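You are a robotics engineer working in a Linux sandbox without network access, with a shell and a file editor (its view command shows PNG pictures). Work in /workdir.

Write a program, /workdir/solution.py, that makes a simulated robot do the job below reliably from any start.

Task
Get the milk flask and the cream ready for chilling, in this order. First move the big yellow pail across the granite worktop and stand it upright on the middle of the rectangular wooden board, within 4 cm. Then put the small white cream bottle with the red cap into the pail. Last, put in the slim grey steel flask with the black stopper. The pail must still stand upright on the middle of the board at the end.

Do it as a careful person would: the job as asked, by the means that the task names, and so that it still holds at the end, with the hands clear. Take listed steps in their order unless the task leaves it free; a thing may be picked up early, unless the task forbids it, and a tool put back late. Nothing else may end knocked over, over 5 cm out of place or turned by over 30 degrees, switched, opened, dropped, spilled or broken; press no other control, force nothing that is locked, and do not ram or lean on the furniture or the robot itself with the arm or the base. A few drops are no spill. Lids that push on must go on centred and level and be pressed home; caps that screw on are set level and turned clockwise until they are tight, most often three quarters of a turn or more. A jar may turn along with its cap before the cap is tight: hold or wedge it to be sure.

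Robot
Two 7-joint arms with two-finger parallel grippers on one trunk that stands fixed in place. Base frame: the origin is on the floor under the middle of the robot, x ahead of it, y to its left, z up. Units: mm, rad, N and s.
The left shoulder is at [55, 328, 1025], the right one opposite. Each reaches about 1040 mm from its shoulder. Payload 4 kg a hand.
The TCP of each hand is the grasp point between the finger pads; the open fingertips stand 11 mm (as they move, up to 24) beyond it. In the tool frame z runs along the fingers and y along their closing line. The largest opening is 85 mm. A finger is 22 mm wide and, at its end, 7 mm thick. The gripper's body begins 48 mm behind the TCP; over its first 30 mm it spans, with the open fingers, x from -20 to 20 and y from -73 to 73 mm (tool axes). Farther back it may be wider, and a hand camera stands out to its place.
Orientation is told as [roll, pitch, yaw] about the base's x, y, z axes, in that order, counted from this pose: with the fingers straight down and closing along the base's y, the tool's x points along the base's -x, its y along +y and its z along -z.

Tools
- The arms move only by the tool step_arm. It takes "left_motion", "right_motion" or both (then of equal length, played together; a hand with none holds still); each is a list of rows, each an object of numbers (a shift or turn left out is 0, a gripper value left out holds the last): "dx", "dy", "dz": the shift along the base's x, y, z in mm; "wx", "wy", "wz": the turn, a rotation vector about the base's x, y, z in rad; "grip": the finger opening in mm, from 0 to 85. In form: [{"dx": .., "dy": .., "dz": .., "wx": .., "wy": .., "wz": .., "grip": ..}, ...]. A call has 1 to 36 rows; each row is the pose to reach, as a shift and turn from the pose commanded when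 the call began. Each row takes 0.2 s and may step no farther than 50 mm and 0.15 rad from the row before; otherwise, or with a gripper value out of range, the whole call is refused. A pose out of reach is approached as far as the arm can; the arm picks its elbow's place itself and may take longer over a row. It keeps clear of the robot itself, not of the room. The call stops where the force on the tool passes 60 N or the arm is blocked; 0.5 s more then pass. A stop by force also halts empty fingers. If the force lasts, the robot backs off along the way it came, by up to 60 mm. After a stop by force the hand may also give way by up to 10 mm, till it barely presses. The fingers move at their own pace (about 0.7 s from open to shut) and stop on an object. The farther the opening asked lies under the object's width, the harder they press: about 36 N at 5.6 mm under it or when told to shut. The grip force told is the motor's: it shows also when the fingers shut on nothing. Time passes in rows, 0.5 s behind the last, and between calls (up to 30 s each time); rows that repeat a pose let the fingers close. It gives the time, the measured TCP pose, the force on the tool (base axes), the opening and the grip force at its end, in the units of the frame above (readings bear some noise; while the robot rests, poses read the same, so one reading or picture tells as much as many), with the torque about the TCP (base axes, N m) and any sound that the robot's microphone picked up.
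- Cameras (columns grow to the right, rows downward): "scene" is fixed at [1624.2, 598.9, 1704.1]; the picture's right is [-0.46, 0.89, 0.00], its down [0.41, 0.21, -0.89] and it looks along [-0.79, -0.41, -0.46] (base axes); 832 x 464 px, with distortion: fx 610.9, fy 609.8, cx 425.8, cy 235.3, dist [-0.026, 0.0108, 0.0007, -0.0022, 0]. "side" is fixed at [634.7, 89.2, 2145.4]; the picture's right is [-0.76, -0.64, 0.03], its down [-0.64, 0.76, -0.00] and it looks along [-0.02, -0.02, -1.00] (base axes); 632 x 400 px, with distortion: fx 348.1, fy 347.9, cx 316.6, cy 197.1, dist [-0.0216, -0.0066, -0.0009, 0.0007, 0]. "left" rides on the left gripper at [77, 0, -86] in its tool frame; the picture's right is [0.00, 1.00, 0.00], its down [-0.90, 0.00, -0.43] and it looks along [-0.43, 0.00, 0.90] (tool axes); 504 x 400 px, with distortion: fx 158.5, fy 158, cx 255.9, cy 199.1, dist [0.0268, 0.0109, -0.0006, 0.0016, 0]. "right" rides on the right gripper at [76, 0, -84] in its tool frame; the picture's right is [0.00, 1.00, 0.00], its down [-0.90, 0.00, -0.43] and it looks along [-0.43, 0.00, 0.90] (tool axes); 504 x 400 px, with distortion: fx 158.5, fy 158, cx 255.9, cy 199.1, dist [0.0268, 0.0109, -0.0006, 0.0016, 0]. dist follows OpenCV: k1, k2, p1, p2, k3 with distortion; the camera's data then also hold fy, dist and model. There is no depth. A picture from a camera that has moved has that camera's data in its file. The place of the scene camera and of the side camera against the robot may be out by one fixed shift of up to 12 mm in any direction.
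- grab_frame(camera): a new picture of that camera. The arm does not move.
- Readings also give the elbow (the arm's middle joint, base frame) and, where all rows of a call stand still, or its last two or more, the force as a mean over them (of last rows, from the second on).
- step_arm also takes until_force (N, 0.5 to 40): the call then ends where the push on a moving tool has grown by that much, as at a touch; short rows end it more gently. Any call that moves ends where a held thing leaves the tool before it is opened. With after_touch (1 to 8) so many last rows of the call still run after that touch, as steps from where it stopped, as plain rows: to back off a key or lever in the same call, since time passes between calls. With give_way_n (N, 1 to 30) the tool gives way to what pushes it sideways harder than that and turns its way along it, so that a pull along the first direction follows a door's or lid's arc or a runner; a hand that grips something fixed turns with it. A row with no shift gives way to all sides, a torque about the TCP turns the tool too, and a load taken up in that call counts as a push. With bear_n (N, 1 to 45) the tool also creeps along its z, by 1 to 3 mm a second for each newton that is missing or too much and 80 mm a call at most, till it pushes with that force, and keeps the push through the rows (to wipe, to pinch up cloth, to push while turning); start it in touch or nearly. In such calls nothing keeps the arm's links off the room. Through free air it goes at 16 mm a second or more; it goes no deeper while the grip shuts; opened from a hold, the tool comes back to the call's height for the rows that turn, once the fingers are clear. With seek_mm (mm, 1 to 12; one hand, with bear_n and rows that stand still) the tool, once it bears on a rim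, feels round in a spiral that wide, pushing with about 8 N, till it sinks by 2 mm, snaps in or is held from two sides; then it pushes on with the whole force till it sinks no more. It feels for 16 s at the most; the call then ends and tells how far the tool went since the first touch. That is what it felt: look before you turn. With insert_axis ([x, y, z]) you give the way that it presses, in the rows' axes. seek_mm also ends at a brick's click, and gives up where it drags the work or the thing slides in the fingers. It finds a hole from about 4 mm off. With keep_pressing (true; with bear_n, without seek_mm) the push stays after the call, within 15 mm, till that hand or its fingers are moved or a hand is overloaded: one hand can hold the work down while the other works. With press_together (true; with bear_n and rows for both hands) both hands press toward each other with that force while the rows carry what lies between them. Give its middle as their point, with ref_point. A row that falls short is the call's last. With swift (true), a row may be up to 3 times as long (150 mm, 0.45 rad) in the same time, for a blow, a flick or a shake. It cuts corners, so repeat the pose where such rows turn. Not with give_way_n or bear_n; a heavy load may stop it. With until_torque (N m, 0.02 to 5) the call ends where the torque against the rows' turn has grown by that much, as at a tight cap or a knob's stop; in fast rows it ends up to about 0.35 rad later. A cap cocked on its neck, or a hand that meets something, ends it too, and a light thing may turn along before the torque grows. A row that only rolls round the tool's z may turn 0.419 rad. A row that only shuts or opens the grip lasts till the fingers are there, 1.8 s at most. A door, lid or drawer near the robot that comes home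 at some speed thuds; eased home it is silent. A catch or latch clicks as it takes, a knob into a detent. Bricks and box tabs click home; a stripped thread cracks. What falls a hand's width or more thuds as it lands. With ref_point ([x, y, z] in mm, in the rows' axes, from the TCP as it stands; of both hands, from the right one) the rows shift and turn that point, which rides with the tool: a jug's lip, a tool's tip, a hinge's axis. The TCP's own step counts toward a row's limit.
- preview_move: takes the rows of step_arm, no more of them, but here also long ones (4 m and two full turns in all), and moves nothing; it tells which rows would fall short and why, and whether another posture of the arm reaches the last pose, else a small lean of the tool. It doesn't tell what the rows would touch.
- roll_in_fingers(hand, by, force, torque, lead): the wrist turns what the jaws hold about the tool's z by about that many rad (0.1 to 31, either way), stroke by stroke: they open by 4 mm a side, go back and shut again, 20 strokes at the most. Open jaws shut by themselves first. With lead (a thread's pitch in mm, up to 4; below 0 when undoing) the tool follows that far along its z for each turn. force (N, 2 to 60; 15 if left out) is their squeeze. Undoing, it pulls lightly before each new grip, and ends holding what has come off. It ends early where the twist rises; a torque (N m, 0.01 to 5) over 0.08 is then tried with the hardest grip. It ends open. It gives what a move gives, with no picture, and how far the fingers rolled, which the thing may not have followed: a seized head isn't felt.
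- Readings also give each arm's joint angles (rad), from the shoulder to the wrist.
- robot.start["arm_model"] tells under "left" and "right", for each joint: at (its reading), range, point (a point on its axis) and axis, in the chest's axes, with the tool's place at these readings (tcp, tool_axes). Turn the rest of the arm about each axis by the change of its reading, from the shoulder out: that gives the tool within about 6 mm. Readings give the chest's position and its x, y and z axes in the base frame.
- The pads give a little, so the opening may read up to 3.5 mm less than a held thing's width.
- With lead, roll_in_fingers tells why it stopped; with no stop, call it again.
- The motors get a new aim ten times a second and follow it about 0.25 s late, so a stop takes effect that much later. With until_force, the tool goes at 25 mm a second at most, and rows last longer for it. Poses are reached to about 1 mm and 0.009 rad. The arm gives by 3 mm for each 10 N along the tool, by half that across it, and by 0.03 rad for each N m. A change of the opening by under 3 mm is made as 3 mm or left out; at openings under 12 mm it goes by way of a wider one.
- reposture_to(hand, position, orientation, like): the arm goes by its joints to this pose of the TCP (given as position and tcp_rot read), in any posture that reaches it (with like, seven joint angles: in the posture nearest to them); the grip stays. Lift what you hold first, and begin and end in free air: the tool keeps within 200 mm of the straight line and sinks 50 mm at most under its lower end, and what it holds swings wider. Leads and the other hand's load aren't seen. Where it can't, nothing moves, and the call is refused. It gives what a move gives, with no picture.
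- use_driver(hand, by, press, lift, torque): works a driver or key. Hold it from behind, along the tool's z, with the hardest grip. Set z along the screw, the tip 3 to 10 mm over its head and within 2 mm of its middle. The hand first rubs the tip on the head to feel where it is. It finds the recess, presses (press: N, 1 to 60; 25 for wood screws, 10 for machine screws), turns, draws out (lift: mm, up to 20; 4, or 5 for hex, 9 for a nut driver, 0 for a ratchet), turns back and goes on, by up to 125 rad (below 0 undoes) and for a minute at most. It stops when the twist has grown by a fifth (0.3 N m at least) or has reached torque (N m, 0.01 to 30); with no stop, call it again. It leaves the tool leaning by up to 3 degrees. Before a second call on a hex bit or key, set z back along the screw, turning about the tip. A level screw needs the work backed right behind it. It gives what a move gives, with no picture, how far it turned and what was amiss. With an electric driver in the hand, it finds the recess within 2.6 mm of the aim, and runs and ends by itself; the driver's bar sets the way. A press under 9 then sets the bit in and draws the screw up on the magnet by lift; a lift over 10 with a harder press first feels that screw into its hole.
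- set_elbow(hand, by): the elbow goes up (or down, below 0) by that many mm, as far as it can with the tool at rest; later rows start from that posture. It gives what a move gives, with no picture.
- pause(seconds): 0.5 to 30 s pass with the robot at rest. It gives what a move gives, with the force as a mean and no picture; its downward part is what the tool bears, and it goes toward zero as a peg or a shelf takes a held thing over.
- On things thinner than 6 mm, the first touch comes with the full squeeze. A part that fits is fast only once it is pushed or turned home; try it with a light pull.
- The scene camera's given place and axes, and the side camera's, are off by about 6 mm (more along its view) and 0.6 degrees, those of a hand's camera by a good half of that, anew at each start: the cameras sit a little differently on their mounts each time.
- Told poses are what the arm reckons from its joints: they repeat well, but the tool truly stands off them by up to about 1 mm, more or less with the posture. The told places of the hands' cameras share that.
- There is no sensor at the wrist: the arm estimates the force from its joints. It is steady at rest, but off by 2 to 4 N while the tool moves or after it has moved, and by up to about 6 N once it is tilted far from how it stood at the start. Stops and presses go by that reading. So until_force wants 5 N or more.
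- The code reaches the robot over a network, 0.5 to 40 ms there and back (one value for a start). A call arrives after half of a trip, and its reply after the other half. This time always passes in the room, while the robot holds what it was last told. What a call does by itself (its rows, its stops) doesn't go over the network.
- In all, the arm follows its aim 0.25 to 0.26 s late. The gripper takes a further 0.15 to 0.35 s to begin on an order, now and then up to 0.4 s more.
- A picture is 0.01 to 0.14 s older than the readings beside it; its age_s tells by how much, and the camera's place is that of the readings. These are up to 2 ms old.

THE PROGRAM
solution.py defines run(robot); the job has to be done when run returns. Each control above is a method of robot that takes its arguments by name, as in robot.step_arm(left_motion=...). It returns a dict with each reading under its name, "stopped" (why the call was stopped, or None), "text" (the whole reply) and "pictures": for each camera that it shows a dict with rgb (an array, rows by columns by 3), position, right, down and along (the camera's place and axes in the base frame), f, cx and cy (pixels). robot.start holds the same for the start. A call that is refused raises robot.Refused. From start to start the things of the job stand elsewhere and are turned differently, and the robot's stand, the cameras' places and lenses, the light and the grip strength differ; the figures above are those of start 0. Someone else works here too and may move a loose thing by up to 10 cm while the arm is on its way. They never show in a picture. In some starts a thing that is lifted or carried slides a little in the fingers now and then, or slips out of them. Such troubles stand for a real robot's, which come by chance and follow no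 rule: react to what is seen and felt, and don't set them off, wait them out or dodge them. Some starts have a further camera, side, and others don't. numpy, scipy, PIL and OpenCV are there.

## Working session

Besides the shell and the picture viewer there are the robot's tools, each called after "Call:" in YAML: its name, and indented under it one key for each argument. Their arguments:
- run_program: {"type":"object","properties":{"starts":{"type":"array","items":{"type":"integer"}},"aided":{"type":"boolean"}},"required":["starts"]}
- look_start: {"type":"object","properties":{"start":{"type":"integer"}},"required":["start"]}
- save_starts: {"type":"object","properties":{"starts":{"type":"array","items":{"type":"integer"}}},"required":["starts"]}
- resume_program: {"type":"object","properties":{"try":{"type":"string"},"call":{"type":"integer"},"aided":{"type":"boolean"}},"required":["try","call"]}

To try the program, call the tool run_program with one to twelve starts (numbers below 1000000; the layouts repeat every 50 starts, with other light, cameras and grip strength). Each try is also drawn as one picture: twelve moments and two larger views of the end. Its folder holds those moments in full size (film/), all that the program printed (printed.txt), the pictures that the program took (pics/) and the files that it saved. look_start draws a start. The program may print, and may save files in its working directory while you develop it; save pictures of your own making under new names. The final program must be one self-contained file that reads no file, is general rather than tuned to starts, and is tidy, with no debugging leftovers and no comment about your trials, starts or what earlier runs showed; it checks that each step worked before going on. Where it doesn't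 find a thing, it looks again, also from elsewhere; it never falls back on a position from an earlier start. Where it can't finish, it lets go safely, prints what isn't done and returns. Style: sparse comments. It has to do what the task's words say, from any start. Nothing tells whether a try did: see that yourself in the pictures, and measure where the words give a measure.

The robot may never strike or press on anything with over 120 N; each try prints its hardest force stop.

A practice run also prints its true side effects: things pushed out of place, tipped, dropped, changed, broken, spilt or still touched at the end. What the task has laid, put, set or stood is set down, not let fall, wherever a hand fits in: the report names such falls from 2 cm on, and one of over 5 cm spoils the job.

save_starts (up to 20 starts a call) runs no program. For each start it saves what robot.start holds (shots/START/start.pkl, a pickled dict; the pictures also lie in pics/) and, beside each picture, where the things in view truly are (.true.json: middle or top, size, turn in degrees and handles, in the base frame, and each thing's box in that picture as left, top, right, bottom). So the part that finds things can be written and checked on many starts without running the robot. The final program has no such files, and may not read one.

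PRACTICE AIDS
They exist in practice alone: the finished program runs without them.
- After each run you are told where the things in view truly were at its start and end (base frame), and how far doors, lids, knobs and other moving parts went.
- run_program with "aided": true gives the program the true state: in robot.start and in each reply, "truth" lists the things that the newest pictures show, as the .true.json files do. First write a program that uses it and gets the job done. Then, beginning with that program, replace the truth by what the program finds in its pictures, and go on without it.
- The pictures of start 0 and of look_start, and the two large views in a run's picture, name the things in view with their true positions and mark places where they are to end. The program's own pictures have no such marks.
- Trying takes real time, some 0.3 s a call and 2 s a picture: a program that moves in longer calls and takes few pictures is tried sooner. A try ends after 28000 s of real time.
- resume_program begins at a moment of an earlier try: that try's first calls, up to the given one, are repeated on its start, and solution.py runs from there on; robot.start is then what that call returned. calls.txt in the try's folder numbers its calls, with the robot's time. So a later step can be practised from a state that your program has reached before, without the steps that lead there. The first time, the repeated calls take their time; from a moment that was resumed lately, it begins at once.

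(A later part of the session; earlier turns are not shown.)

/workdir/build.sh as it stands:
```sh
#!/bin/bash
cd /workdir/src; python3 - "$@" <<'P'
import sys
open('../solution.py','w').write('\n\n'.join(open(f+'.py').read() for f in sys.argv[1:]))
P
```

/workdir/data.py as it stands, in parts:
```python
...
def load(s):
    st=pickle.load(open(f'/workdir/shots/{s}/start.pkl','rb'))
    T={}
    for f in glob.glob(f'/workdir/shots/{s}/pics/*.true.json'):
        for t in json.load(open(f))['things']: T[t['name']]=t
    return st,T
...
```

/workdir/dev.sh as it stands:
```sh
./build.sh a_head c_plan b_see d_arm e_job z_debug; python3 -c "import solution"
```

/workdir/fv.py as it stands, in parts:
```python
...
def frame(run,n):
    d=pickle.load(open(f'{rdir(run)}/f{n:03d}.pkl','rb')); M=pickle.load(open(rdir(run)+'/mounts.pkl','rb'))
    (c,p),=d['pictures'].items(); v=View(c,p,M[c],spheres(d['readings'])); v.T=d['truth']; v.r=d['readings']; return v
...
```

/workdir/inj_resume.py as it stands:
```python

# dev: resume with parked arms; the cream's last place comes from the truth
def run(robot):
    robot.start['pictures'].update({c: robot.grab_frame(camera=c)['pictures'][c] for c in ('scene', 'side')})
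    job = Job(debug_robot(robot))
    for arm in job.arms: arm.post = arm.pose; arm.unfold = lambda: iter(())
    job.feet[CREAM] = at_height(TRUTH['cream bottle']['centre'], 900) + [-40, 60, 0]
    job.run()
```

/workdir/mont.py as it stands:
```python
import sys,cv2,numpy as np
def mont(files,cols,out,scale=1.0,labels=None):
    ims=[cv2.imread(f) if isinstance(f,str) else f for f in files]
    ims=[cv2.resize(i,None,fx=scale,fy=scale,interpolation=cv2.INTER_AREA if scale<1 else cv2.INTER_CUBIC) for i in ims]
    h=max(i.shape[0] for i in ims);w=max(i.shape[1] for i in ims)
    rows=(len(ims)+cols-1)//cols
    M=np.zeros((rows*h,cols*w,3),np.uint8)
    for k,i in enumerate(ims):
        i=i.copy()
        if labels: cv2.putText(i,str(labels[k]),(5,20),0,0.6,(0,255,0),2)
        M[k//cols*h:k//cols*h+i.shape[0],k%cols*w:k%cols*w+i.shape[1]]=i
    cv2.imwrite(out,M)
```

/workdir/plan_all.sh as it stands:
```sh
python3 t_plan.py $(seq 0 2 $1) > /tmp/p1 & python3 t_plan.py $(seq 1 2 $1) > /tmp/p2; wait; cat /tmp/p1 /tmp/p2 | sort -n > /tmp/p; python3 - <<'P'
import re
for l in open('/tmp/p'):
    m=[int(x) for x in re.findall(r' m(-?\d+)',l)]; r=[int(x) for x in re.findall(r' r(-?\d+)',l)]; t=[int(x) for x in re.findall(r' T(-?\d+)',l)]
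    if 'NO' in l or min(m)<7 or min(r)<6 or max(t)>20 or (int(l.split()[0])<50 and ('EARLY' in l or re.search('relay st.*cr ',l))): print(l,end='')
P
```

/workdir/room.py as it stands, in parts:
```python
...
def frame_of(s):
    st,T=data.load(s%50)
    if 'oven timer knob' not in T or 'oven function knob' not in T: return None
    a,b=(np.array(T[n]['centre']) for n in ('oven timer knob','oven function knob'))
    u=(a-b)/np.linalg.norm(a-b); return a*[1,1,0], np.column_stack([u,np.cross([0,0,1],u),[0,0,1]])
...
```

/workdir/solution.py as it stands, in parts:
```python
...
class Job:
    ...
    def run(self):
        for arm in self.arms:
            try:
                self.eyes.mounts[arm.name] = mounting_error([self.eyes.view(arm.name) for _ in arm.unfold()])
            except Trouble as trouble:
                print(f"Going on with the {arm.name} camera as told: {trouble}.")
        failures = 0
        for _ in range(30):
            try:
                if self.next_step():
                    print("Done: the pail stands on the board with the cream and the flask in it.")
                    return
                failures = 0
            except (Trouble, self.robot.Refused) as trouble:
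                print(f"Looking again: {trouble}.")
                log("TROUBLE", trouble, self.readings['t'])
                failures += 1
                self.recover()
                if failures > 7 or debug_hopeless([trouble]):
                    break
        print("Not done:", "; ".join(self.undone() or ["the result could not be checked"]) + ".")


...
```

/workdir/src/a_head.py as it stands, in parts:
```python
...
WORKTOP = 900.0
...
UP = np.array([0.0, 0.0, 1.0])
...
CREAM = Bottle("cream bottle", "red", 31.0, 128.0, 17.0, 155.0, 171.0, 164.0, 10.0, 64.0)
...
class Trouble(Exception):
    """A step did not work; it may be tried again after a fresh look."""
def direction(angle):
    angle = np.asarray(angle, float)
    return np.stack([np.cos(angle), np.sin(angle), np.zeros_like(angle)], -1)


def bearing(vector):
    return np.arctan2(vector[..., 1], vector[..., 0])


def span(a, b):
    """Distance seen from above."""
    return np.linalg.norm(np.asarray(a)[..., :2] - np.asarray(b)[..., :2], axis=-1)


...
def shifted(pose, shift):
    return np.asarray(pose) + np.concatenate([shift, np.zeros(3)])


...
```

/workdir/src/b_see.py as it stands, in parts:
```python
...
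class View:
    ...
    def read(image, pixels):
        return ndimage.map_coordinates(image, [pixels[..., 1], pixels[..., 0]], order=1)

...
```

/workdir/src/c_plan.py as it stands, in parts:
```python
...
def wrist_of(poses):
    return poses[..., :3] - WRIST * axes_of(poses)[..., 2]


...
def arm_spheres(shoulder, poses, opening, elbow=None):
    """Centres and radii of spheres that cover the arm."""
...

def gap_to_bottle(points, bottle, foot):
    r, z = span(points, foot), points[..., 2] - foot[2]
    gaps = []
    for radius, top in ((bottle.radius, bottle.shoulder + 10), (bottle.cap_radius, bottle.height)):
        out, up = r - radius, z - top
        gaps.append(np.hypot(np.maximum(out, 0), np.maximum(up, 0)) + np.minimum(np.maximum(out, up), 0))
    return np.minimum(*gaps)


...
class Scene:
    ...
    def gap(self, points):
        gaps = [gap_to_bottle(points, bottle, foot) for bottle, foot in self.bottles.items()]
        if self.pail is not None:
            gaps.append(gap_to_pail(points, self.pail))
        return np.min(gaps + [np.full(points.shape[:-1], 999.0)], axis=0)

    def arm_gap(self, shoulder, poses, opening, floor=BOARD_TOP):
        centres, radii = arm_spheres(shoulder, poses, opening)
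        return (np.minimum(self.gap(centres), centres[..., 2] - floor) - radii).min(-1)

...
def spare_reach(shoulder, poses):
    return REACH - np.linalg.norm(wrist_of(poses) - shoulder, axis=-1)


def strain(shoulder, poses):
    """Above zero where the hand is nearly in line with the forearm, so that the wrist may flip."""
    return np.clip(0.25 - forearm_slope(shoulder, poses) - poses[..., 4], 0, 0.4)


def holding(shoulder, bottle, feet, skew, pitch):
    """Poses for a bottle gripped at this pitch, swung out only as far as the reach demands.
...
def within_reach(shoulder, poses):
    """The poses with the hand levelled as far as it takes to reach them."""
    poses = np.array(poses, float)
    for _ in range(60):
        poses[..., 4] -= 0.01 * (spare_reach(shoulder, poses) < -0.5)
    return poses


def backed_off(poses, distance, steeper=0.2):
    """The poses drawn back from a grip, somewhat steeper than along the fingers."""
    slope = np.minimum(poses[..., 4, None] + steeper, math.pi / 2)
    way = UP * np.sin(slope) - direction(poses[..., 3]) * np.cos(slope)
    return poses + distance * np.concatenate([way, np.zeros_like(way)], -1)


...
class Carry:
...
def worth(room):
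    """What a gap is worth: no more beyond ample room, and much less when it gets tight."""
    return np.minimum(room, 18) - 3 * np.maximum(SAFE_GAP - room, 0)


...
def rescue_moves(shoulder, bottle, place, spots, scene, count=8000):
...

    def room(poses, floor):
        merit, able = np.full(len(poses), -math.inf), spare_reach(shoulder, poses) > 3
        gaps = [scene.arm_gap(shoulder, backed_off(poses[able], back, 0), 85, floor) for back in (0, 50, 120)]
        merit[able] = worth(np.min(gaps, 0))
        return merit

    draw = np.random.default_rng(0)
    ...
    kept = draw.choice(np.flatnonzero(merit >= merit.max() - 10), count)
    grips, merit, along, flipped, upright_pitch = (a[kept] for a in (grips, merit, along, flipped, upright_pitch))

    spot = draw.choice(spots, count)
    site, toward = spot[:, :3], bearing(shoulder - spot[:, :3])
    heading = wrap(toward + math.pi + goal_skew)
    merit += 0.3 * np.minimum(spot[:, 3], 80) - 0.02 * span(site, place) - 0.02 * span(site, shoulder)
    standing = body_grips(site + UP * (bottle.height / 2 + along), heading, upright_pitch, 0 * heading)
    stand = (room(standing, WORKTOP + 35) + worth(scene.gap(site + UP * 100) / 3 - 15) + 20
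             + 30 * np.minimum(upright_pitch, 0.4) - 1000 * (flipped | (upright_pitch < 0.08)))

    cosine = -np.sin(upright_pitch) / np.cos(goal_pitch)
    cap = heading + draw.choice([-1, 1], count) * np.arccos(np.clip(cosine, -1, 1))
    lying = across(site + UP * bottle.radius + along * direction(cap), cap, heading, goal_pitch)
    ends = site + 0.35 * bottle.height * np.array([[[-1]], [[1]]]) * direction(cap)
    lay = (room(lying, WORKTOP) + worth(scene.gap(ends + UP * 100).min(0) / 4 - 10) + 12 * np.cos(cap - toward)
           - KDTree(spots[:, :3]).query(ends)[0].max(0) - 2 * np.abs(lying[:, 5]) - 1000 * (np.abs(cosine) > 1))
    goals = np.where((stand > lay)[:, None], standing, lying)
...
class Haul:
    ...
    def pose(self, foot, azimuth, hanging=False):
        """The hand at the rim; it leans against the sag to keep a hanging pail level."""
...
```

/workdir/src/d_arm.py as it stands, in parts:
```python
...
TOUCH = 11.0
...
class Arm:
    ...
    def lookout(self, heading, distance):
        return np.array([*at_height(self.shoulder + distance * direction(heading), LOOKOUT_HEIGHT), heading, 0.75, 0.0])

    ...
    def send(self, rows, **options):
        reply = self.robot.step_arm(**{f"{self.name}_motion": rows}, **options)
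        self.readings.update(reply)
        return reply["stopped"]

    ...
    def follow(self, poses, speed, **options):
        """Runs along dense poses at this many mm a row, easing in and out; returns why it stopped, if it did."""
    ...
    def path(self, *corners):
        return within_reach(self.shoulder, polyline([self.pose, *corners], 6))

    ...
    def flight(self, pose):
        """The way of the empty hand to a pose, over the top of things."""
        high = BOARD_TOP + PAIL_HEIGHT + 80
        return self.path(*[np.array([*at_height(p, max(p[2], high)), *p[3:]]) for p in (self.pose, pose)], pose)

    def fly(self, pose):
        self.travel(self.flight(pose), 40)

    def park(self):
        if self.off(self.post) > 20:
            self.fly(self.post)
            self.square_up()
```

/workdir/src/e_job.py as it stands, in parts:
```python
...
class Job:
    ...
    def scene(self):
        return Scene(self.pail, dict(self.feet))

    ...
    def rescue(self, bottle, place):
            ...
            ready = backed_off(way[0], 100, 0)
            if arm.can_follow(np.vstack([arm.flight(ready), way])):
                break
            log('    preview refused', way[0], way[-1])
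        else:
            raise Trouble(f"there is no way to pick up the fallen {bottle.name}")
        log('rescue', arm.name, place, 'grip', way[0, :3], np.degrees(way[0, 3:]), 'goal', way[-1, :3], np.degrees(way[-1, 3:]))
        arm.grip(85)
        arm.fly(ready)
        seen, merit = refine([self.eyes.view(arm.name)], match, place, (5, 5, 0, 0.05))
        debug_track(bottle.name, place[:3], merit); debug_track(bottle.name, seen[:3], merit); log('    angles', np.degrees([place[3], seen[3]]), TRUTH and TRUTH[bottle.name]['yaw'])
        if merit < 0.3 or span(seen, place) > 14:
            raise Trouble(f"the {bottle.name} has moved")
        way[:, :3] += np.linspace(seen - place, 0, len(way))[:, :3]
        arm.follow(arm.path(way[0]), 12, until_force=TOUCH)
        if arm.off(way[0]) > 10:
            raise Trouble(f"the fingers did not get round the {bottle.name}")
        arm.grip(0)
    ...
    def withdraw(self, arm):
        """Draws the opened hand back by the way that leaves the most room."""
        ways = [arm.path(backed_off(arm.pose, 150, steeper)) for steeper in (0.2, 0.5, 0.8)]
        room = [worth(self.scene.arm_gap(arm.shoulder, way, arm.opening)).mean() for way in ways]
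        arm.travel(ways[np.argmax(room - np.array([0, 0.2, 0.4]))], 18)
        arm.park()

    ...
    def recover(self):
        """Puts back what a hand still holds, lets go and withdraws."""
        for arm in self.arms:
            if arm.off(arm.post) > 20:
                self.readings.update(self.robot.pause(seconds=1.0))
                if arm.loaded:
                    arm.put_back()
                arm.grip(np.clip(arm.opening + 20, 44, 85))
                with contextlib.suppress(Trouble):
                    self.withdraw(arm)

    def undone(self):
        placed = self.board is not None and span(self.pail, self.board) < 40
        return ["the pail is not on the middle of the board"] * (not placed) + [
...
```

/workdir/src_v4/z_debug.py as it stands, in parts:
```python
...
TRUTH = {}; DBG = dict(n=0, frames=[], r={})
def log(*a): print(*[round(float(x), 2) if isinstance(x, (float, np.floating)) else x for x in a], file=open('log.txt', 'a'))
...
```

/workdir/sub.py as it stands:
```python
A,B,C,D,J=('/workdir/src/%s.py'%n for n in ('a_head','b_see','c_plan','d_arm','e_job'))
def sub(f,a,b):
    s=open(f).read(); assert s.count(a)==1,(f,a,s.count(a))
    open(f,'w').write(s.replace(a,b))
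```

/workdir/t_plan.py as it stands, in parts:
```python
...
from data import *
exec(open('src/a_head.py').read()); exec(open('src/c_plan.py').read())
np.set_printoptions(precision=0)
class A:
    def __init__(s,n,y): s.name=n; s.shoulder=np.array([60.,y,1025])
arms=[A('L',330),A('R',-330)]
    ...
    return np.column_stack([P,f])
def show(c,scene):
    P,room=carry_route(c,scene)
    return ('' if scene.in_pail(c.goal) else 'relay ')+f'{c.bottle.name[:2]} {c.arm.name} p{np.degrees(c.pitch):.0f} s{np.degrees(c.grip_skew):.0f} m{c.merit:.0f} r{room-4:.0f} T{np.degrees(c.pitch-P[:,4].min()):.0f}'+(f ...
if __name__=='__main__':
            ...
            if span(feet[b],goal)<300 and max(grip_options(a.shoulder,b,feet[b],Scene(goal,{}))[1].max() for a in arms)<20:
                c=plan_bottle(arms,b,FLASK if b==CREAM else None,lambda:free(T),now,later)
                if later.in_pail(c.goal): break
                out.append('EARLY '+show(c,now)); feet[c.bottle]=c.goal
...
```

```bash
cd /workdir; python3 - <<'E'
s=open('t_plan.py').read()
s=s.replace('now,later)\n','now,later,0)\n').replace('sc,sc)','sc,sc,0)').replace("exec(open('src/c_plan.py').read())","exec(open('src/c_plan.py').read()); exec(open('src/d_arm.py').read())\nfrom room import frame_of\ndef log(*a): pass")
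s=s.replace("class A:","class A(Arm):\n    pose=None").replace("s.shoulder=np.array([60.,y,1025])","s.shoulder=np.array([60.,y,1025]); s.pose=s.lookout(0.,420)")
s=s.replace("def show(c,scene):",'''def hood(sh,P):
    fr=frame_of(s)
    if fr is None: return 999
    C,r=arm_spheres(sh,P,60); C=(C-fr[0])@fr[1]
    def box(lo,hi):
        q=np.maximum(lo-C,C-hi); return (np.linalg.norm(np.maximum(q,0),axis=-1)+np.minimum(q.max(-1),0)-r).min()
    return min(box([-807,-700,1558],[106,-145,1640]),box([106,-700,1487],[1500,-317,2200]))
def show(c,scene):''')
s=s.replace("    return ('' if scene","""    a=c.arm; g=backed_off(holding(a.shoulder,c.bottle,scene.bottles[c.bottle],c.grip_skew,c.pitch)[0],150)
    lk=[a.flight(a.lookout(bearing(scene.bottles[c.bottle]-a.shoulder)+sd/d,d)) for d in [np.clip(span(scene.bottles[c.bottle],a.shoulder)-170,370,680)] for sd in (0,-120)]
    return f'H[{hood(a.shoulder,a.flight(g)):.0f},{hood(a.shoulder,P):.0f},{hood(a.shoulder,np.vstack(lk)):.0f}] '+('' if scene""")
open('t_plan.py','w').write(s)
E
cat > hoodsum.py <<'E'
import re,numpy as np
R=[]
for l in open('/tmp/p'):
    h=np.array(re.findall(r'H\[(-?\d+),(-?\d+),(-?\d+)\]',l),int)
    if len(h): R.append((int(l.split()[0]),*h.min(0)))
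R=np.array(R)
for k,n in enumerate(('fly','carry','look')): print(n,[tuple(map(int,r[[0,k+1]])) for r in R[np.argsort(R[:,k+1])][:14]])
E
time bash plan_all.sh 49 | cut -c1-250; python3 hoodsum.py
```

```text
25 830 HL p50 t10|H[312,311,324] relay st L p41 s0 m11 r18 T0|H[135,198,66] relay cr R p41 s0 m13 r18 T0|H[214,209,268] cr L p47 s16 m17 r15 T14|H[305,263,288] st L p41 s0 m17 r15 T14 15s
33 797 EARLY H[381,352,372] relay cr L p33 s8 m15 r18 T2|HL p50 t0|H[263,285,320] cr L p49 s0 m17 r15 T12|H[164,187,97] relay st R p41 s0 m15 r18 T0|H[283,260,312] st L p41 s0 m17 r15 T11 12s
35 903 HL p40 t20|H[135,197,65] relay cr R p41 s0 m-27 r18 T0|H[310,312,330] cr L p35 s0 m-25 r13 T11 d42|H[124,151,68] relay st R p41 s0 m-5 r18 T1|H[286,288,329] st L p41 s0 m-3 r11 T17 d18 9s
43 801 EARLY H[386,372,357] relay cr L p37 s0 m14 r18 T2|HL p50 t-20|H[302,305,284] cr L p49 s8 m16 r15 T13|H[274,261,267] st L p41 s0 m18 r15 T11 2s
47 876 HL p50 t20|H[145,251,133] relay cr R p37 s16 m-6 r18 T1|H[295,298,347] cr L p39 s0 m-4 r18 T13 d18|H[95,127,63] relay st R p41 s0 m9 r18 T0|H[292,277,347] st L p37 s0 m11 r9 T15 15s
48 832 HL p50 t0|H[216,126,144] relay st R p41 s0 m13 r18 T0|H[166,225,93] relay cr R p43 s0 m16 r18 T0|H[268,283,326] cr L p47 s0 m18 r15 T15|H[118,93,63] st R p37 s0 m18 r15 T14 9s
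fly [(37, 34), (16, 42), (49, 44), (24, 57), (44, 62), (38, 65), (1, 68), (19, 82), (2, 85), (3, 86), (5, 87), (29, 89), (28, 95), (47, 95)]
carry [(1, 49), (49, 49), (44, 54), (38, 70), (28, 72), (29, 83), (48, 93), (17, 97), (23, 100), (0, 100), (8, 109), (30, 115), (37, 117), (24, 120)]
look [(37, -28), (44, -27), (16, -16), (29, -2), (1, 0), (28, 23), (24, 26), (30, 42), (5, 49), (49, 55), (23, 56), (47, 63), (48, 63), (17, 64)]
real	2m11.213s
user	4m1.232s
sys	0m16.217s
```

```bash
cd /workdir; cp /tmp/p /tmp/p_before; cat > x.py <<'E'
from sub import *
sub(C,'''def gap_to_bottle(points''','''def gap_to_hood(points):
    """Distance from the space ahead and to the right in which the cooker hood hangs."""
    return np.max([650 - points @ direction(-math.pi / 4), points[..., 1] + 200, 1545 - points[..., 2]], axis=0)


def gap_to_bottle(points''')
sub(C,"return (np.minimum(self.gap(centres), centres[..., 2] - floor) - radii).min(-1)","return (np.min([self.gap(centres), gap_to_hood(centres), centres[..., 2] - floor], axis=0) - radii).min(-1)")
sub(C,'''as far as it takes to reach them."""
    poses = np.array(poses, float)
    for _ in range(60):
        poses[..., 4] -= 0.01 * (spare_reach(shoulder, poses) < -0.5)''','''as far as it takes to reach them and to keep the wrist under the hood."""
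    poses = np.array(poses, float)
    for _ in range(90):
        poses[..., 4] -= 0.01 * ((spare_reach(shoulder, poses) < -0.5) | (gap_to_hood(wrist_of(poses)) < 60))''')
E
python3 x.py; time bash plan_all.sh 149 | sed 's/H\[[^]]*\] //g' | cut -c1-220; python3 hoodsum.py; diff <(sed 's/H\[[^]]*\] //g;s/ [0-9]*s$//' /tmp/p_before) <(head -50 /tmp/p | sed 's/H\[[^]]*\] //g;s/ [0-9]*s$//')
cat > x.py <<'E'
import t_plan
from t_plan import *
o=[]
for s in range(50):
    t_plan.s=s; st,T=load(s); p=np.array([[*st['right_position'][:2],1235,h,np.pi/2,0] for h in range(6)]); o.append((round(hood(arms[1].shoulder,p)),s))
print(sorted(o)[:5])
E
python3 x.py
```

```text
18 822 HL p50 t10|relay st R p41 s0 m14 r18 T0|relay cr R p45 s0 m16 r18 T0|cr L p47 s0 m18 r15 T14|st R p37 s0 m18 r14 T14 9s
25 830 HL p50 t10|relay st L p41 s0 m11 r18 T0|relay cr R p41 s0 m13 r18 T0|cr L p47 s16 m17 r15 T14|st L p41 s0 m17 r15 T14 15s
33 797 EARLY relay cr L p33 s8 m15 r18 T2|HL p50 t0|cr L p49 s0 m17 r15 T12|relay st R p41 s0 m15 r18 T0|st L p41 s0 m17 r15 T11 13s
35 903 HL p40 t20|relay cr R p41 s0 m-27 r18 T0|cr L p35 s0 m-25 r13 T11 d42|relay st R p41 s0 m-5 r18 T1|st L p41 s0 m-3 r11 T17 d18 10s
43 801 EARLY relay cr L p37 s0 m14 r18 T2|HL p50 t-20|cr L p49 s8 m16 r15 T13|st L p41 s0 m18 r15 T11 2s
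47 876 HL p50 t20|relay cr R p37 s16 m-6 r18 T1|cr L p39 s0 m-4 r18 T13 d18|relay st R p41 s0 m9 r18 T0|st L p37 s0 m11 r9 T15 16s
48 832 HL p50 t0|relay st R p41 s0 m13 r18 T0|relay cr R p43 s0 m16 r18 T0|cr L p47 s0 m18 r15 T15|relay st R p41 s0 m16 r18 T0|st R p37 s0 m18 r15 T14 11s
85 903 HL p40 t20|relay cr R p41 s0 m-27 r18 T0|cr L p35 s0 m-25 r13 T11 d42|relay st R p37 s0 m-5 r18 T2|st L p41 s0 m-3 r11 T17 d18 10s
97 876 HL p50 t20|relay cr R p37 s16 m-6 r18 T1|cr L p39 s0 m-4 r18 T13 d18|relay st R p41 s0 m9 r18 T0|st L p37 s0 m11 r9 T15 15s
135 903 HL p40 t20|relay cr R p41 s0 m-27 r18 T0|cr L p35 s0 m-25 r13 T11 d42|relay st R p41 s0 m-5 r18 T1|st L p41 s0 m-3 r11 T17 d18 10s
147 876 HL p50 t20|relay cr R p43 s0 m-6 r18 T0|cr L p39 s0 m-4 r18 T13 d18|relay st R p41 s0 m9 r18 T0|st L p37 s0 m11 r9 T15 16s
fly [(37, 34), (137, 34), (116, 42), (16, 42), (124, 57), (24, 57), (66, 59), (55, 63), (87, 64), (96, 77), (99, 78), (1, 80), (101, 80), (49, 81)]
carry [(1, 86), (44, 86), (101, 86), (94, 86), (144, 86), (29, 101), (129, 101), (51, 102), (23, 105), (123, 105), (28, 106), (128, 106), (73, 109), (8, 111)]
look [(1, 35), (101, 35), (37, 39), (137, 39), (94, 40), (44, 40), (144, 40), (87, 46), (51, 47), (16, 48), (116, 48), (28, 56), (128, 56), (78, 58)]
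1,2c1,2
< 0 790 HL p50 t0|cr L p45 s0 m18 r15 T10|st R p39 s0 m18 r15 T15
< 1 740 HL p50 t0|cr L p47 s0 m18 r15 T6|st R p37 s0 m17 r13 T18
---
> 0 790 HL p50 t0|cr L p45 s0 m18 r15 T10|st R p37 s0 m18 r14 T13
> 1 740 HL p50 t0|cr L p47 s0 m18 r15 T6|st R p35 s0 m18 r15 T19
14c14
< 13 836 HL p50 t0|relay cr R p23 s24 m10 r8 T0|cr L p47 s0 m18 r15 T15|st R p41 s0 m18 r15 T16
---
> 13 836 HL p50 t0|relay cr R p23 s24 m10 r8 T0|cr L p47 s0 m18 r15 T15|relay st R p41 s0 m16 r18 T0|st R p41 s0 m18 r15 T16
18,19c18,19
< 17 832 HL p50 t-20|cr R p45 s0 m18 r15 T14|st R p41 s0 m13 r9 T14
< 18 822 HL p50 t10|relay cr R p71 s8 m15 r18 T4|cr L p47 s0 m18 r15 T14|st R p37 s0 m18 r14 T14
---
> 17 832 HL p50 t-20|cr R p45 s0 m18 r15 T14|relay st R p41 s0 m16 r18 T0|st L p41 s0 m18 r15 T13
> 18 822 HL p50 t10|relay st R p41 s0 m14 r18 T0|relay cr R p45 s0 m16 r18 T0|cr L p47 s0 m18 r15 T14|st R p37 s0 m18 r14 T14
23c23
< 22 832 HL p50 t10|cr L p47 s0 m17 r15 T14|st R p31 s0 m17 r15 T14
---
> 22 832 HL p50 t10|cr L p47 s0 m17 r15 T14|relay st R p41 s0 m15 r18 T0|st R p31 s0 m17 r15 T14
29,30c29,30
< 28 767 HL p50 t-10|cr L p47 s0 m18 r15 T9|st R p35 s0 m18 r15 T19
< 29 788 HL p50 t0|cr L p49 s0 m17 r15 T12|st R p33 s0 m17 r17 T17
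---
> 28 767 HL p50 t-10|cr L p47 s0 m18 r15 T9|st R p33 s0 m18 r16 T18
> 29 788 HL p50 t0|cr L p49 s0 m17 r15 T12|st R p31 s0 m16 r12 T16
39c39
< 38 829 HL p50 t10|cr R p45 s0 m18 r15 T13|st R p47 s0 m14 r11 T16
---
> 38 829 HL p50 t10|relay cr R p43 s0 m16 r18 T0|cr L p45 s0 m18 r15 T13|relay st R p41 s0 m16 r18 T0|st R p41 s0 m18 r15 T13
41c41
< 40 816 HR p50 t0|cr L p45 s0 m18 r15 T14|st R p41 s0 m18 r16 T12
---
> 40 816 HR p50 t0|cr L p45 s0 m18 r15 T14|relay st R p41 s0 m16 r18 T0|st R p41 s0 m18 r16 T12
45c45
< 44 778 HL p50 t0|cr L p47 s0 m18 r15 T10|st R p35 s0 m17 r13 T14
---
> 44 778 HL p50 t0|cr L p47 s0 m18 r15 T10|st R p31 s0 m14 r10 T13
49,50c49,50
< 48 832 HL p50 t0|relay st R p41 s0 m13 r18 T0|relay cr R p43 s0 m16 r18 T0|cr L p47 s0 m18 r15 T15|st R p37 s0 m18 r15 T14
< 49 832 HL p50 t20|cr R p47 s0 m18 r15 T15|st R p47 s0 m14 r11 T16
---
> 48 832 HL p50 t0|relay st R p41 s0 m13 r18 T0|relay cr R p43 s0 m16 r18 T0|cr L p47 s0 m18 r15 T15|relay st R p41 s0 m16 r18 T0|st R p37 s0 m18 r15 T14
> 49 832 HL p50 t20|cr R p47 s0 m18 r15 T15|relay st R p41 s0 m16 r18 T0|st L p41 s0 m18 r15 T15
[(82, 29), (123, 15), (126, 1), (136, 37), (145, 48)]
real	7m45.714s
user	13m43.993s
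sys	0m53.560s
```

```bash
cd /workdir; cat > x.py <<'E'
from sub import *
sub(C,"[650 - points @ direction(-math.pi / 4), points[..., 1] + 200, 1545 - points[..., 2]]","[685 - points @ direction(-math.pi / 4), points[..., 1] + 280, 1555 - points[..., 2]]")
sub(C,"wrist_of(poses)) < 60","wrist_of(poses)) < 80")
E
python3 x.py; time bash plan_all.sh 99 >/dev/null; python3 hoodsum.py; diff <(sed 's/H\[[^]]*\] //g;s/ [0-9]*s$//' /tmp/p_before) <(head -50 /tmp/p | sed 's/H\[[^]]*\] //g;s/ [0-9]*s$//') | grep '^>'; ./dev.sh; cat inj_resume.py >> solution.py; sed -i "s/if failures > 7 or/if failures > 3 or/" solution.py
```

```text
fly [(37, 34), (16, 42), (24, 57), (66, 59), (94, 62), (44, 62), (55, 63), (87, 64), (96, 77), (99, 78), (1, 80), (49, 81), (19, 82), (2, 85)]
carry [(1, 58), (44, 67), (94, 67), (28, 81), (29, 83), (51, 86), (50, 92), (58, 96), (78, 99), (0, 100), (23, 100), (79, 104), (17, 105), (73, 109)]
look [(1, 23), (37, 32), (87, 32), (28, 44), (94, 46), (44, 46), (51, 47), (16, 48), (66, 50), (78, 55), (89, 57), (50, 58), (79, 59), (55, 59)]
> 1 740 HL p50 t0|cr L p47 s0 m18 r15 T6|st R p35 s0 m18 r15 T19
> 18 822 HL p50 t10|relay st R p41 s0 m14 r18 T0|relay cr R p45 s0 m16 r18 T0|cr L p47 s0 m18 r15 T14|st R p37 s0 m18 r14 T14
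> 28 767 HL p50 t-10|cr L p47 s0 m18 r15 T9|st R p33 s0 m18 r16 T18
> 38 829 HL p50 t10|cr R p49 s0 m14 r10 T15|relay st R p41 s0 m16 r18 T0|st L p41 s0 m18 r15 T18
> 40 816 HR p50 t0|cr L p45 s0 m18 r15 T14|st R p39 s0 m14 r10 T11
> 48 832 HL p50 t0|relay st R p41 s0 m13 r18 T0|relay cr R p43 s0 m16 r18 T0|cr L p47 s0 m18 r15 T15|st R p33 s0 m16 r12 T13
> 49 832 HL p50 t20|cr R p47 s0 m18 r15 T15|relay st R p41 s0 m16 r18 T0|st L p41 s0 m18 r15 T15
real	5m23.627s
user	9m23.521s
sys	0m35.110s
```

Call:
resume_program:
  try: "024_start249"
  call: 112
  aided: true

```text
start 249: the program ran to its end; ended at 649 s after 239 calls; force stops 0; side effects: none; picture: runs/028_start249/film.png
truly, at the start (base frame, mm): bucket middle [622.0, 209.0, 1032.0], turned -147.0 degrees; wooden board middle [836.0, -30.0, 908.0], turned -127.0 degrees; cream bottle middle [679.0, -343.0, 984.0], turned 50.0 degrees; pail top [622.0, 209.0, 904.0], turned -147.0 degrees; steel flask middle [811.0, -526.0, 1017.0], turned 37.0 degrees; bucket handle middle [549.0, 320.0, 1138.0], turned to 93.0 degrees (shut 93.0, open -93.0); lid middle [679.0, -343.0, 1063.0], turned 50.0 degrees; black scarf middle [265.0, 570.0, 946.0], its own corners [[273.0, 752.0, 903.0], [142.0, 597.0, 846.0], [262.0, 449.0, 851.0], [431.0, 535.0, 906.0]], 46% lying open; oven timer knob middle [484.0, -391.0, 792.0], turned to 0.0 degrees (shut 0.0, open 240.0); oven temperature knob middle [379.0, -474.0, 792.0], turned to 0.0 degrees (shut 0.0, open 255.0); linen cloth middle [387.0, 681.0, 915.0], its own corners [[302.0, 1058.0, 901.0], [45.0, 771.0, 901.0], [425.0, 290.0, 901.0], [713.0, 530.0, 905.0]], 73% lying open; spectacles middle [372.0, 777.0, 982.0], turned -167.0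 degrees; oven function knob middle [272.0, -560.0, 792.0], turned to 0.0 degrees (shut 0.0, open 120.0); bombilla straw middle [712.0, 519.0, 990.0], turned 61.0 degrees; steel mate cup middle [719.0, 539.0, 945.0], turned -141.0 degrees
truly, at the end (base frame, mm): bucket middle [838.0, -33.0, 1048.0], turned 178.0 degrees; wooden board middle [836.0, -30.0, 908.0], turned -127.0 degrees; cream bottle middle [873.0, 11.0, 1004.0], turned -137.0 degrees; pail top [838.0, -33.0, 920.0], turned 178.0 degrees; steel flask middle [849.0, -72.0, 1037.0], turned 70.0 degrees
truly, parts that move: bucket handle turns from 93 (shut) to -93 (open) degrees: 93 at the start, 93 to 93 on the way, 93 at the end; oven timer knob turns from 0 (shut) to 240 (open) degrees: 0 at the start, 0 to 0 on the way, 0 at the end; oven temperature knob turns from 0 (shut) to 255 (open) degrees: 0 at the start, 0 to 0 on the way, 0 at the end; oven function knob turns from 0 (shut) to 120 (open) degrees: 0 at the start, 0 to 0 on the way, 0 at the end; kettle switch turns from 0 (shut) to 14 (open) degrees: 0 at the start, 0 to 0 on the way, 0 at the end; kettle lid turns from 0 (shut) to 82 (open) degrees: -0 at the start, -0 to -0 on the way, -0 at the end
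Looking again: the load slipped out of the right hand.
Looking again: the right hand did not get there (out of reach).
Looking again: the load slipped out of the right hand.
Done: the pail stands on the board with the cream and the flask in it.
```

```bash
cd /workdir; grep -v "vote\|  lying (" runs/028_start249/log.txt | cut -c1-190 | sed 's/bucke.*woode/../' | head -70
```

```text
cams ['scene']
SURVEY f7 t205 off 7 .. [834. -23.] e[-2.  7.] cream [ 726. -439.] e[-4.  1.] TILT90 steel [ 807. -521.] e[-4.  5.]
  rescue merits [46. 46. 45. 43. 43. 43.]
rescue right [ 726.1 -439.4  931.     5.2] grip [ 708.6 -403.1  938. ] [30.8 87.3 95.5] goal [ 688.7 -249.4  937.8] [-25.1  77.   91.1]
    track f12 cream [-4.  1.] 1.06
    track f12 cream [4. 2.] 1.06
    angles [295.2 291.7] 22.0
    over [675.0, -285.0, 960.0] tilt 90 918.0 op 60.1 F [ 0.1  0.3 -3.1]
    stopped: stopped in row 12 (right hand): the force on the tool changed by as much as was asked; the
  down stopped in row 12 (right hand): the force on the tool changed by as much as was asked; the commanded pose now lies on the row's line, as far along as the tool got [ 0.2 -0.1 -0.6] [ 0
SURVEY f16 t274 off 5 .. [834. -21.] e[-2.  9.] cream [ 675. -285.] e[-1.  1.] TILT90 steel [ 812. -518.] e[-6.  9.]
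  rescue merits [85. 85. 83. 83. 82. 82.]
rescue right [ 675.3 -284.8  931.     4.2] grip [ 664.1 -304.1  937.2] [ 48.3  62.8 164.9] goal [ 776.2 -390.2 1007.9] [19.7 26.3  0. ]
    track f21 cream [-1.  1.] 0.9
    track f21 cream [ 3. -2.] 0.9
    angles [241.8 244.7] -26.0
    over [786.0, -387.0, 1015.0] tilt 1 931.0 op 60.5 F [ 1.6  4.4 -6.1]
    stopped: stopped in row 13 (right hand): the force on the tool changed by as much as was asked; the
  down stopped in row 13 (right hand): the force on the tool changed by as much as was asked; the commanded pose now lies on the row's line, as far along as the tool got [ 1.  -0.2 -2.5] [-0
SURVEY f25 t344 off 6 .. [834. -23.] e[-2.  7.] cream [ 784. -384.] e[-2.  4.] steel [ 814. -520.] e[-4.  7.]
carry cream bottle right pitch 47 skews 0 0 [870.9  11.9 920. ] merit 18 STOW
    track f26 cream [-0.  3.] 0.97
    track f27 cream [-1.  4.] 0.97
    track f28 cream [-0.  4.] 0.96
    track f29 cream [0. 4.] 0.96
    stopped: stopped in row 24 (right hand): the held thing left the tool; the commanded pose is now th
TROUBLE the load slipped out of the right hand 365.8
   area 0.0
   area 0.0
SURVEY f34 t387 off 6 .. [834. -22.] e[-2.  8.] cream [ 727. -266.] e[-1.  5.] TILT90 steel [ 811. -519.] e[-7.  8.]
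  rescue merits [75. 75. 75. 73. 73. 73.]
rescue right [ 727.2 -266.4  931.     4.8] grip [ 726.5 -273.8  937.7] [ 53.1  74.3 138.7] goal [ 606.6 -294.4  992.8] [-18.4  11.9   0. ]
    track f39 cream [-1.  5.] 1.13
    track f39 cream [ 4. -1.] 1.13
    angles [273.3 273.5] -176.0
    over [616.0, -296.0, 1012.0] tilt 0 928.0 op 60.5 F [ 1.6  1.7 -7.1]
    stopped: stopped in row 11 (right hand): the force on the tool changed by as much as was asked; the
  down stopped in row 11 (right hand): the force on the tool changed by as much as was asked; the commanded pose now lies on the row's line, as far along as the tool got [ 0.8 -0.3 -0.4] [ 1
TROUBLE the right hand did not get there (out of reach) 447.3
SURVEY f43 t468 off 5 .. [837. -26.] e[1. 4.] cream [ 612. -291.] e[-4.  5.] steel [ 816. -524.] e[-2.  3.]
carry cream bottle right pitch 47 skews 0 0 [871.   10.9 920. ] merit 18 STOW
    track f44 cream [-1.  4.] 0.97
    track f45 cream [-1.  4.] 0.96
    track f46 cream [-1.  4.] 0.96
    track f47 cream [-0.  5.] 0.97
    stopped: stopped in row 7 (right hand): the held thing left the tool; the commanded pose is now the
TROUBLE the load slipped out of the right hand 482.6
SURVEY f50 t490 off 6 .. [834. -23.] e[-2.  7.] cream [ 615. -287.] e[-1.  3.] steel [ 812. -520.] e[-6.  7.]
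carry cream bottle right pitch 47 skews 0 0 [871.3  11.2 920. ] merit 18 STOW
    track f51 cream [-2.  3.] 0.96
    track f52 cream [-1.  3.] 0.97
    track f53 cream [-1.  4.] 0.96
    track f54 cream [-1.  4.] 0.97
    track f57 bucke [-4.  1.] 0.58
    over [797.0, -20.0, 1298.0] tilt 14 1207.0 op 33.1 F [ 1.8  3.  -6.1]
  down None [-0.2 -0.2  2.9]
SURVEY f61 t542 off 7 .. [834. -23.] e[-2.  7.] cream [869.  12.] e[-4.  1.] steel [ 812. -519.] e[-6.  8.]
carry steel flask right pitch 41 skews 0 0 [ 640.5 -296.2  900. ] merit 16 RELAY
    track f66 steel [-1.  4.] 0.83
    track f67 steel [1. 3.] 0.85
    track f68 steel [0. 4.] 0.88
    track f69 steel [-3.  3.] 0.9
  down None [-0.1 -0.8  6.5]
SURVEY f73 t596 off 6 .. [834. -23.] e[-2.  7.] cream [869.  12.] e[-4.  1.] steel [ 638. -296.] e[-3.  3.]
carry steel flask left pitch 41 skews 0 0 [846.9 -69.2 920. ] merit 18 STOW
    track f74 steel [-3.  1.] 0.72
    track f75 steel [-2.  2.] 0.67
    track f76 steel [-2.  1.] 0.79
    track f77 steel [-5.  0.] 0.81
    track f80 bucke [-7. -0.] 0.51
```

```bash
cd /workdir; awk '$2>343 && $2<370' runs/028_start249/calls.txt | tr '\n' ';'; cat > solution.py <<'E'
def run(robot):
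    def show(tag, r):
        t = [x for x in r.get('truth') or [] if x['name'] in ('cream bottle', 'lid')]
        print(tag, r['t'], r['right_position'], r['right_opening'], r['right_grip_force'], r['right_contact_force'][2], [(x['centre'], x['tilt']) for x in t], (r.get('stopped') or '')[:70])
    show('start', robot.start)
    show('grip', robot.step_arm(right_motion=[dict(grip=0)] * 2))
    show('lift', robot.step_arm(right_motion=[dict(dz=z) for z in (3, 8, 15)]))
    for i in range(14):
        r = robot.step_arm(right_motion=[dict(dz=z) for z in (2, 4, 6)]); show('up', r)
        if r['right_opening'] < 10: break
E
```

```text
189 344.0 s step_arm;190 348.4 s step_arm;191 350.9 s step_arm;192 350.9 s grab_frame;193 352.9 s step_arm;194 352.9 s grab_frame;195 354.6 s step_arm;196 354.6 s grab_frame;197 356.4 s step_arm;198 356.4 s grab_frame;199 358.6 s step_arm;200 360.5 s step_arm;201 365.8 s step_arm;202 367.3 s pause;203 368.8 s step_arm;
```

Call:
resume_program:
  try: "028_start249"
  call: 198
  aided: true

```text
start 249: the program ran to its end; ended at 375 s after 16 calls; force stops 0; side effects: cream/cap is still touched; picture: runs/029_start249/film.png
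truly, at the start (base frame, mm): bucket middle [622.0, 209.0, 1032.0], turned -147.0 degrees; wooden board middle [836.0, -30.0, 908.0], turned -127.0 degrees; cream bottle middle [679.0, -343.0, 984.0], turned 50.0 degrees; pail top [622.0, 209.0, 904.0], turned -147.0 degrees; steel flask middle [811.0, -526.0, 1017.0], turned 37.0 degrees; bucket handle middle [549.0, 320.0, 1138.0], turned to 93.0 degrees (shut 93.0, open -93.0); lid middle [679.0, -343.0, 1063.0], turned 50.0 degrees; black scarf middle [265.0, 570.0, 946.0], its own corners [[273.0, 752.0, 903.0], [142.0, 597.0, 846.0], [262.0, 449.0, 851.0], [431.0, 535.0, 906.0]], 46% lying open; oven timer knob middle [484.0, -391.0, 792.0], turned to 0.0 degrees (shut 0.0, open 240.0); oven temperature knob middle [379.0, -474.0, 792.0], turned to 0.0 degrees (shut 0.0, open 255.0); linen cloth middle [387.0, 681.0, 915.0], its own corners [[302.0, 1058.0, 901.0], [45.0, 771.0, 901.0], [425.0, 290.0, 901.0], [713.0, 530.0, 905.0]], 73% lying open; spectacles middle [372.0, 777.0, 982.0], turned -167.0 degrees; oven function knob middle [272.0, -560.0, 792.0], turned to 0.0 degrees (shut 0.0, open 120.0); bombilla straw middle [712.0, 519.0, 990.0], turned 61.0 degrees; steel mate cup middle [719.0, 539.0, 945.0], turned -141.0 degrees
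truly, at the end (base frame, mm): bucket middle [838.0, -33.0, 1048.0], turned 178.0 degrees; wooden board middle [836.0, -30.0, 908.0], turned -127.0 degrees; cream bottle middle [789.0, -385.0, 1083.0], turned 119.0 degrees; pail top [838.0, -33.0, 920.0], turned 178.0 degrees; steel flask middle [818.0, -527.0, 1017.0], turned 32.0 degrees; lid middle [788.0, -384.0, 1163.0], turned 119.0 degrees; steel flask stopper middle [818.0, -527.0, 1127.0], turned 32.0 degrees; thermos jug stopper middle [1000.0, -484.0, 1192.0], turned 84.0 degrees; thermos jug middle [1003.0, -459.0, 1050.0], turned 84.0 degrees; kettle cord middle [933.0, -324.0, 904.0]; kettle lid middle [1094.0, -244.0, 1115.0], turned to -0.0 degrees (shut 0.0, open 82.0); kettle plug middle [917.0, -192.0, 921.0], turned -51.0 degrees; kettle middle [1067.0, -252.0, 1014.0], turned -163.0 degrees; salt jar middle [947.0, -687.0, 1045.0], turned -141.0 degrees; kettle switch middle [1017.0, -166.0, 938.0], turned to 0.0 degrees (shut 0.0, open 14.0); biscuit jar lid middle [1167.0, -519.0, 1146.0], turned -141.0 degrees
truly, parts that move: bucket handle turns from 93 (shut) to -93 (open) degrees: 93 at the start, 93 to 93 on the way, 93 at the end; oven timer knob turns from 0 (shut) to 240 (open) degrees: 0 at the start, 0 to 0 on the way, 0 at the end; oven temperature knob turns from 0 (shut) to 255 (open) degrees: 0 at the start, 0 to 0 on the way, 0 at the end; oven function knob turns from 0 (shut) to 120 (open) degrees: 0 at the start, 0 to 0 on the way, 0 at the end; kettle switch turns from 0 (shut) to 14 (open) degrees: 0 at the start, 0 to 0 on the way, 0 at the end; kettle lid turns from 0 (shut) to 82 (open) degrees: -0 at the start, -0 to -0 on the way, -0 at the end
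start 356.4 [779.0, -383.9, 1071.1] 64.4 0.0 -2.6 [([787.0, -389.0, 984.0], 0), ([787.0, -389.0, 1063.0], 0)] 
grip 358.4 [779.0, -383.6, 1071.6] 33.5 42.2 -2.5 [([787.0, -386.0, 985.0], 2), ([787.0, -384.0, 1064.0], 2)] 
lift 359.5 [778.9, -383.6, 1086.3] 33.5 42.1 -6.2 [([787.0, -386.0, 999.0], 1), ([787.0, -384.0, 1079.0], 1)] 
up 360.8 [779.0, -383.1, 1092.0] 33.5 42.2 -6.5 [([787.0, -386.0, 1005.0], 1), ([787.0, -384.0, 1084.0], 1)] 
up 361.9 [779.5, -383.2, 1098.9] 33.5 42.2 -5.8 [([788.0, -385.0, 1012.0], 1), ([788.0, -384.0, 1091.0], 1)] 
up 362.9 [779.6, -383.6, 1105.6] 33.5 41.6 -6.2 [([788.0, -386.0, 1018.0], 1), ([788.0, -384.0, 1098.0], 1)] 
up 364.1 [779.4, -383.2, 1110.5] 33.5 42.0 -5.6 [([787.0, -385.0, 1023.0], 1), ([788.0, -384.0, 1103.0], 1)] 
up 365.2 [779.3, -383.2, 1116.7] 33.5 41.8 -4.9 [([787.0, -385.0, 1029.0], 1), ([787.0, -384.0, 1109.0], 1)] 
up 366.3 [779.6, -384.1, 1122.9] 33.5 41.6 -5.2 [([788.0, -386.0, 1036.0], 1), ([788.0, -385.0, 1115.0], 1)] 
up 367.4 [779.5, -383.5, 1128.4] 33.5 41.4 -5.4 [([788.0, -385.0, 1041.0], 1), ([788.0, -384.0, 1121.0], 1)] 
up 368.5 [779.2, -383.3, 1134.4] 33.5 42.3 -5.5 [([788.0, -385.0, 1047.0], 1), ([788.0, -384.0, 1127.0], 1)] 
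up 369.6 [779.6, -383.4, 1140.1] 33.5 41.8 -5.2 [([788.0, -385.0, 1053.0], 1), ([788.0, -384.0, 1132.0], 1)] 
up 370.7 [779.7, -383.4, 1146.6] 33.5 41.7 -5.7 [([788.0, -385.0, 1059.0], 1), ([788.0, -384.0, 1139.0], 1)] 
up 371.8 [779.3, -383.5, 1152.7] 33.5 42.1 -5.3 [([788.0, -385.0, 1065.0], 1), ([787.0, -384.0, 1145.0], 1)] 
up 372.9 [779.5, -383.5, 1158.3] 33.5 42.3 -6.5 [([789.0, -385.0, 1071.0], 1), ([788.0, -384.0, 1151.0], 1)] 
up 374.0 [779.6, -383.3, 1164.7] 33.5 41.9 -6.1 [([789.0, -385.0, 1078.0], 1), ([788.0, -384.0, 1157.0], 1)] 
up 375.1 [779.5, -383.0, 1170.4] 33.5 41.8 -6.7 [([789.0, -385.0, 1083.0], 1), ([788.0, -384.0, 1163.0], 1)]
```

```bash
cd /workdir; grep "down stopped" runs/028_start249/log.txt | sed 's/.*tool got//'; awk '$2>428 && $2<470' runs/028_start249/calls.txt | tr '\n' ';'; python3 - <<'E'
from fv import *
for n in (39,40,41,42,43,44):
    v=frame('028_249',n); print(n,v.camera,v.r['t'],v.r['right_position'],v.r['right_joint angles'],v.r['right_elbow'])
E
```

```text
 [ 0.2 -0.1 -0.6] [ 0.5  0.8  0.7  1.2 -0.4  1.1 -1.9]
 [ 1.  -0.2 -2.5] [-0.9  1.  -1.1  1.7 -0.9 -0.1  1.8]
 [ 0.8 -0.3 -0.4] [ 1.3  1.4  1.6  2.4 -2.7  0.7  1.4]
231 429.4 s step_arm;232 435.8 s step_arm;233 438.6 s step_arm;234 440.1 s step_arm;235 441.6 s step_arm;236 446.2 s step_arm;237 447.3 s step_arm;238 448.8 s pause;239 449.7 s step_arm;240 450.8 s step_arm;241 452.5 s step_arm;242 452.5 s grab_frame;243 452.6 s grab_frame;244 452.7 s grab_frame;245 458.6 s step_arm;246 458.6 s grab_frame;247 460.7 s step_arm;248 468.0 s reposture_to;39 right 416.8 [710.3, -295.7, 1034.7] [0.136, 0.766, 0.506, 0.841, -0.593, 1.489, -1.257] [352.2, -295.9, 1325.9]
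40 scene 452.5 [486.7, -249.8, 1042.9] [1.077, 2.042, 3.061, 2.532, -1.669, 1.789, 0.506] [254.0, -9.1, 833.1]
41 left 452.5 [486.7, -249.8, 1042.9] [1.077, 2.042, 3.061, 2.532, -1.669, 1.789, 0.506] [254.0, -9.1, 833.1]
42 right 452.5 [486.7, -249.8, 1042.9] [1.077, 2.042, 3.061, 2.532, -1.669, 1.789, 0.506] [254.0, -9.1, 833.1]
43 right 458.6 [646.3, -478.2, 1330.5] [0.55, 0.635, 1.965, 1.066, -1.271, 1.541, 0.59] [283.9, -208.9, 1359.9]
44 right 473.9 [526.5, -296.1, 1199.5] [0.033, -0.14, -0.026, 1.766, -0.017, 0.757, 0.017] [1.1, -337.1, 1441.0]
```

```bash
cd /workdir; cat > x.py <<'E'
from sub import *
sub(C,'''def strain(shoulder, poses):''','''def cramp(shoulder, poses):
    """Above zero where the arm folds up so far that it may drop its elbow."""
    return np.maximum(spare_reach(shoulder, poses) - 290, 0)


def strain(shoulder, poses):''')
sub(C,'''    def room(poses, floor):
        merit, able = np.full(len(poses), -math.inf), spare_reach(shoulder, poses) > 3
        gaps = [scene.arm_gap(shoulder, backed_off(poses[able], back, 0), 85, floor) for back in (0, 50, 120)]
        merit[able] = worth(np.min(gaps, 0))
        return merit
''','''    def room(poses, floor, steeper=0):
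        merit, able = np.full(len(poses), -math.inf), spare_reach(shoulder, poses) > 3
        gaps = [scene.arm_gap(shoulder, backed_off(poses[able], back, steeper), 85, floor) for back in (0, 50, 120)]
        merit[able] = worth(np.min(gaps, 0))
        return merit - cramp(shoulder, poses)
''')
sub(C,"room(standing, WORKTOP + 35)","room(standing, WORKTOP + 35, 0.8)")
sub(C,"upright_pitch < 0.08","upright_pitch < 0.15")
sub(J,'''        room = [worth(self.scene.arm_gap(arm.shoulder, way, arm.opening)).mean() for way in ways]
''','''        room = [np.mean(worth(self.scene.arm_gap(arm.shoulder, way, arm.opening)) - 0.1 * cramp(arm.shoulder, way))
                for way in ways]
''')
sub(J,'''                with contextlib.suppress(Trouble):
                    self.withdraw(arm)
''','''                with contextlib.suppress(Trouble):
                    self.withdraw(arm)
                with contextlib.suppress(Trouble):
                    arm.park()
''')
sub(J,'''        arm.fly(ready)
''','''        arm.fly(shifted(ready, 160 * UP))
        if arm.follow(arm.path(ready), 14, until_force=TOUCH):
            raise Trouble(f"something is in the way to the {bottle.name}")
''')
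E
python3 x.py; cat > inj_topple.py <<'E'

_tr = Arm.travel
def tr(self, poses, speed=35.0):
    rng = DBG.setdefault('rng', np.random.default_rng(int(self.robot.start['pictures']['scene']['f'] * 100)))
    if speed == 22 and DBG.get('inj', 0) < NINJ and (self.opening < 40) == (VICTIM == CREAM):
        DBG['inj'] = DBG.get('inj', 0) + 1
        if rng.random() < 0.4:
            ok = np.flatnonzero(span(poses, TRUTH['bucket']['centre']) > 190)
            _tr(self, poses[:max(rng.choice(ok), 2)], speed); tilt = 0.15
        else: tilt = 0.5
        w = tilt * direction(rng.uniform(0, 6.28))
        self.send([dict(wx=w[0] * k / 5, wy=w[1] * k / 5, dz=-7. * k * (tilt > .3)) for k in range(1, 6)])
        log('INJECT', self.pose[:3], w)
        self.send([dict(grip=min(self.opening + 16, 85.))] * 3)
        raise Trouble('injected drop')
    _tr(self, poses, speed)
Arm.travel = tr
NINJ, VICTIM = 3, CREAM
E
./dev.sh; cat inj_topple.py >> solution.py
```

```text
(no output)
```

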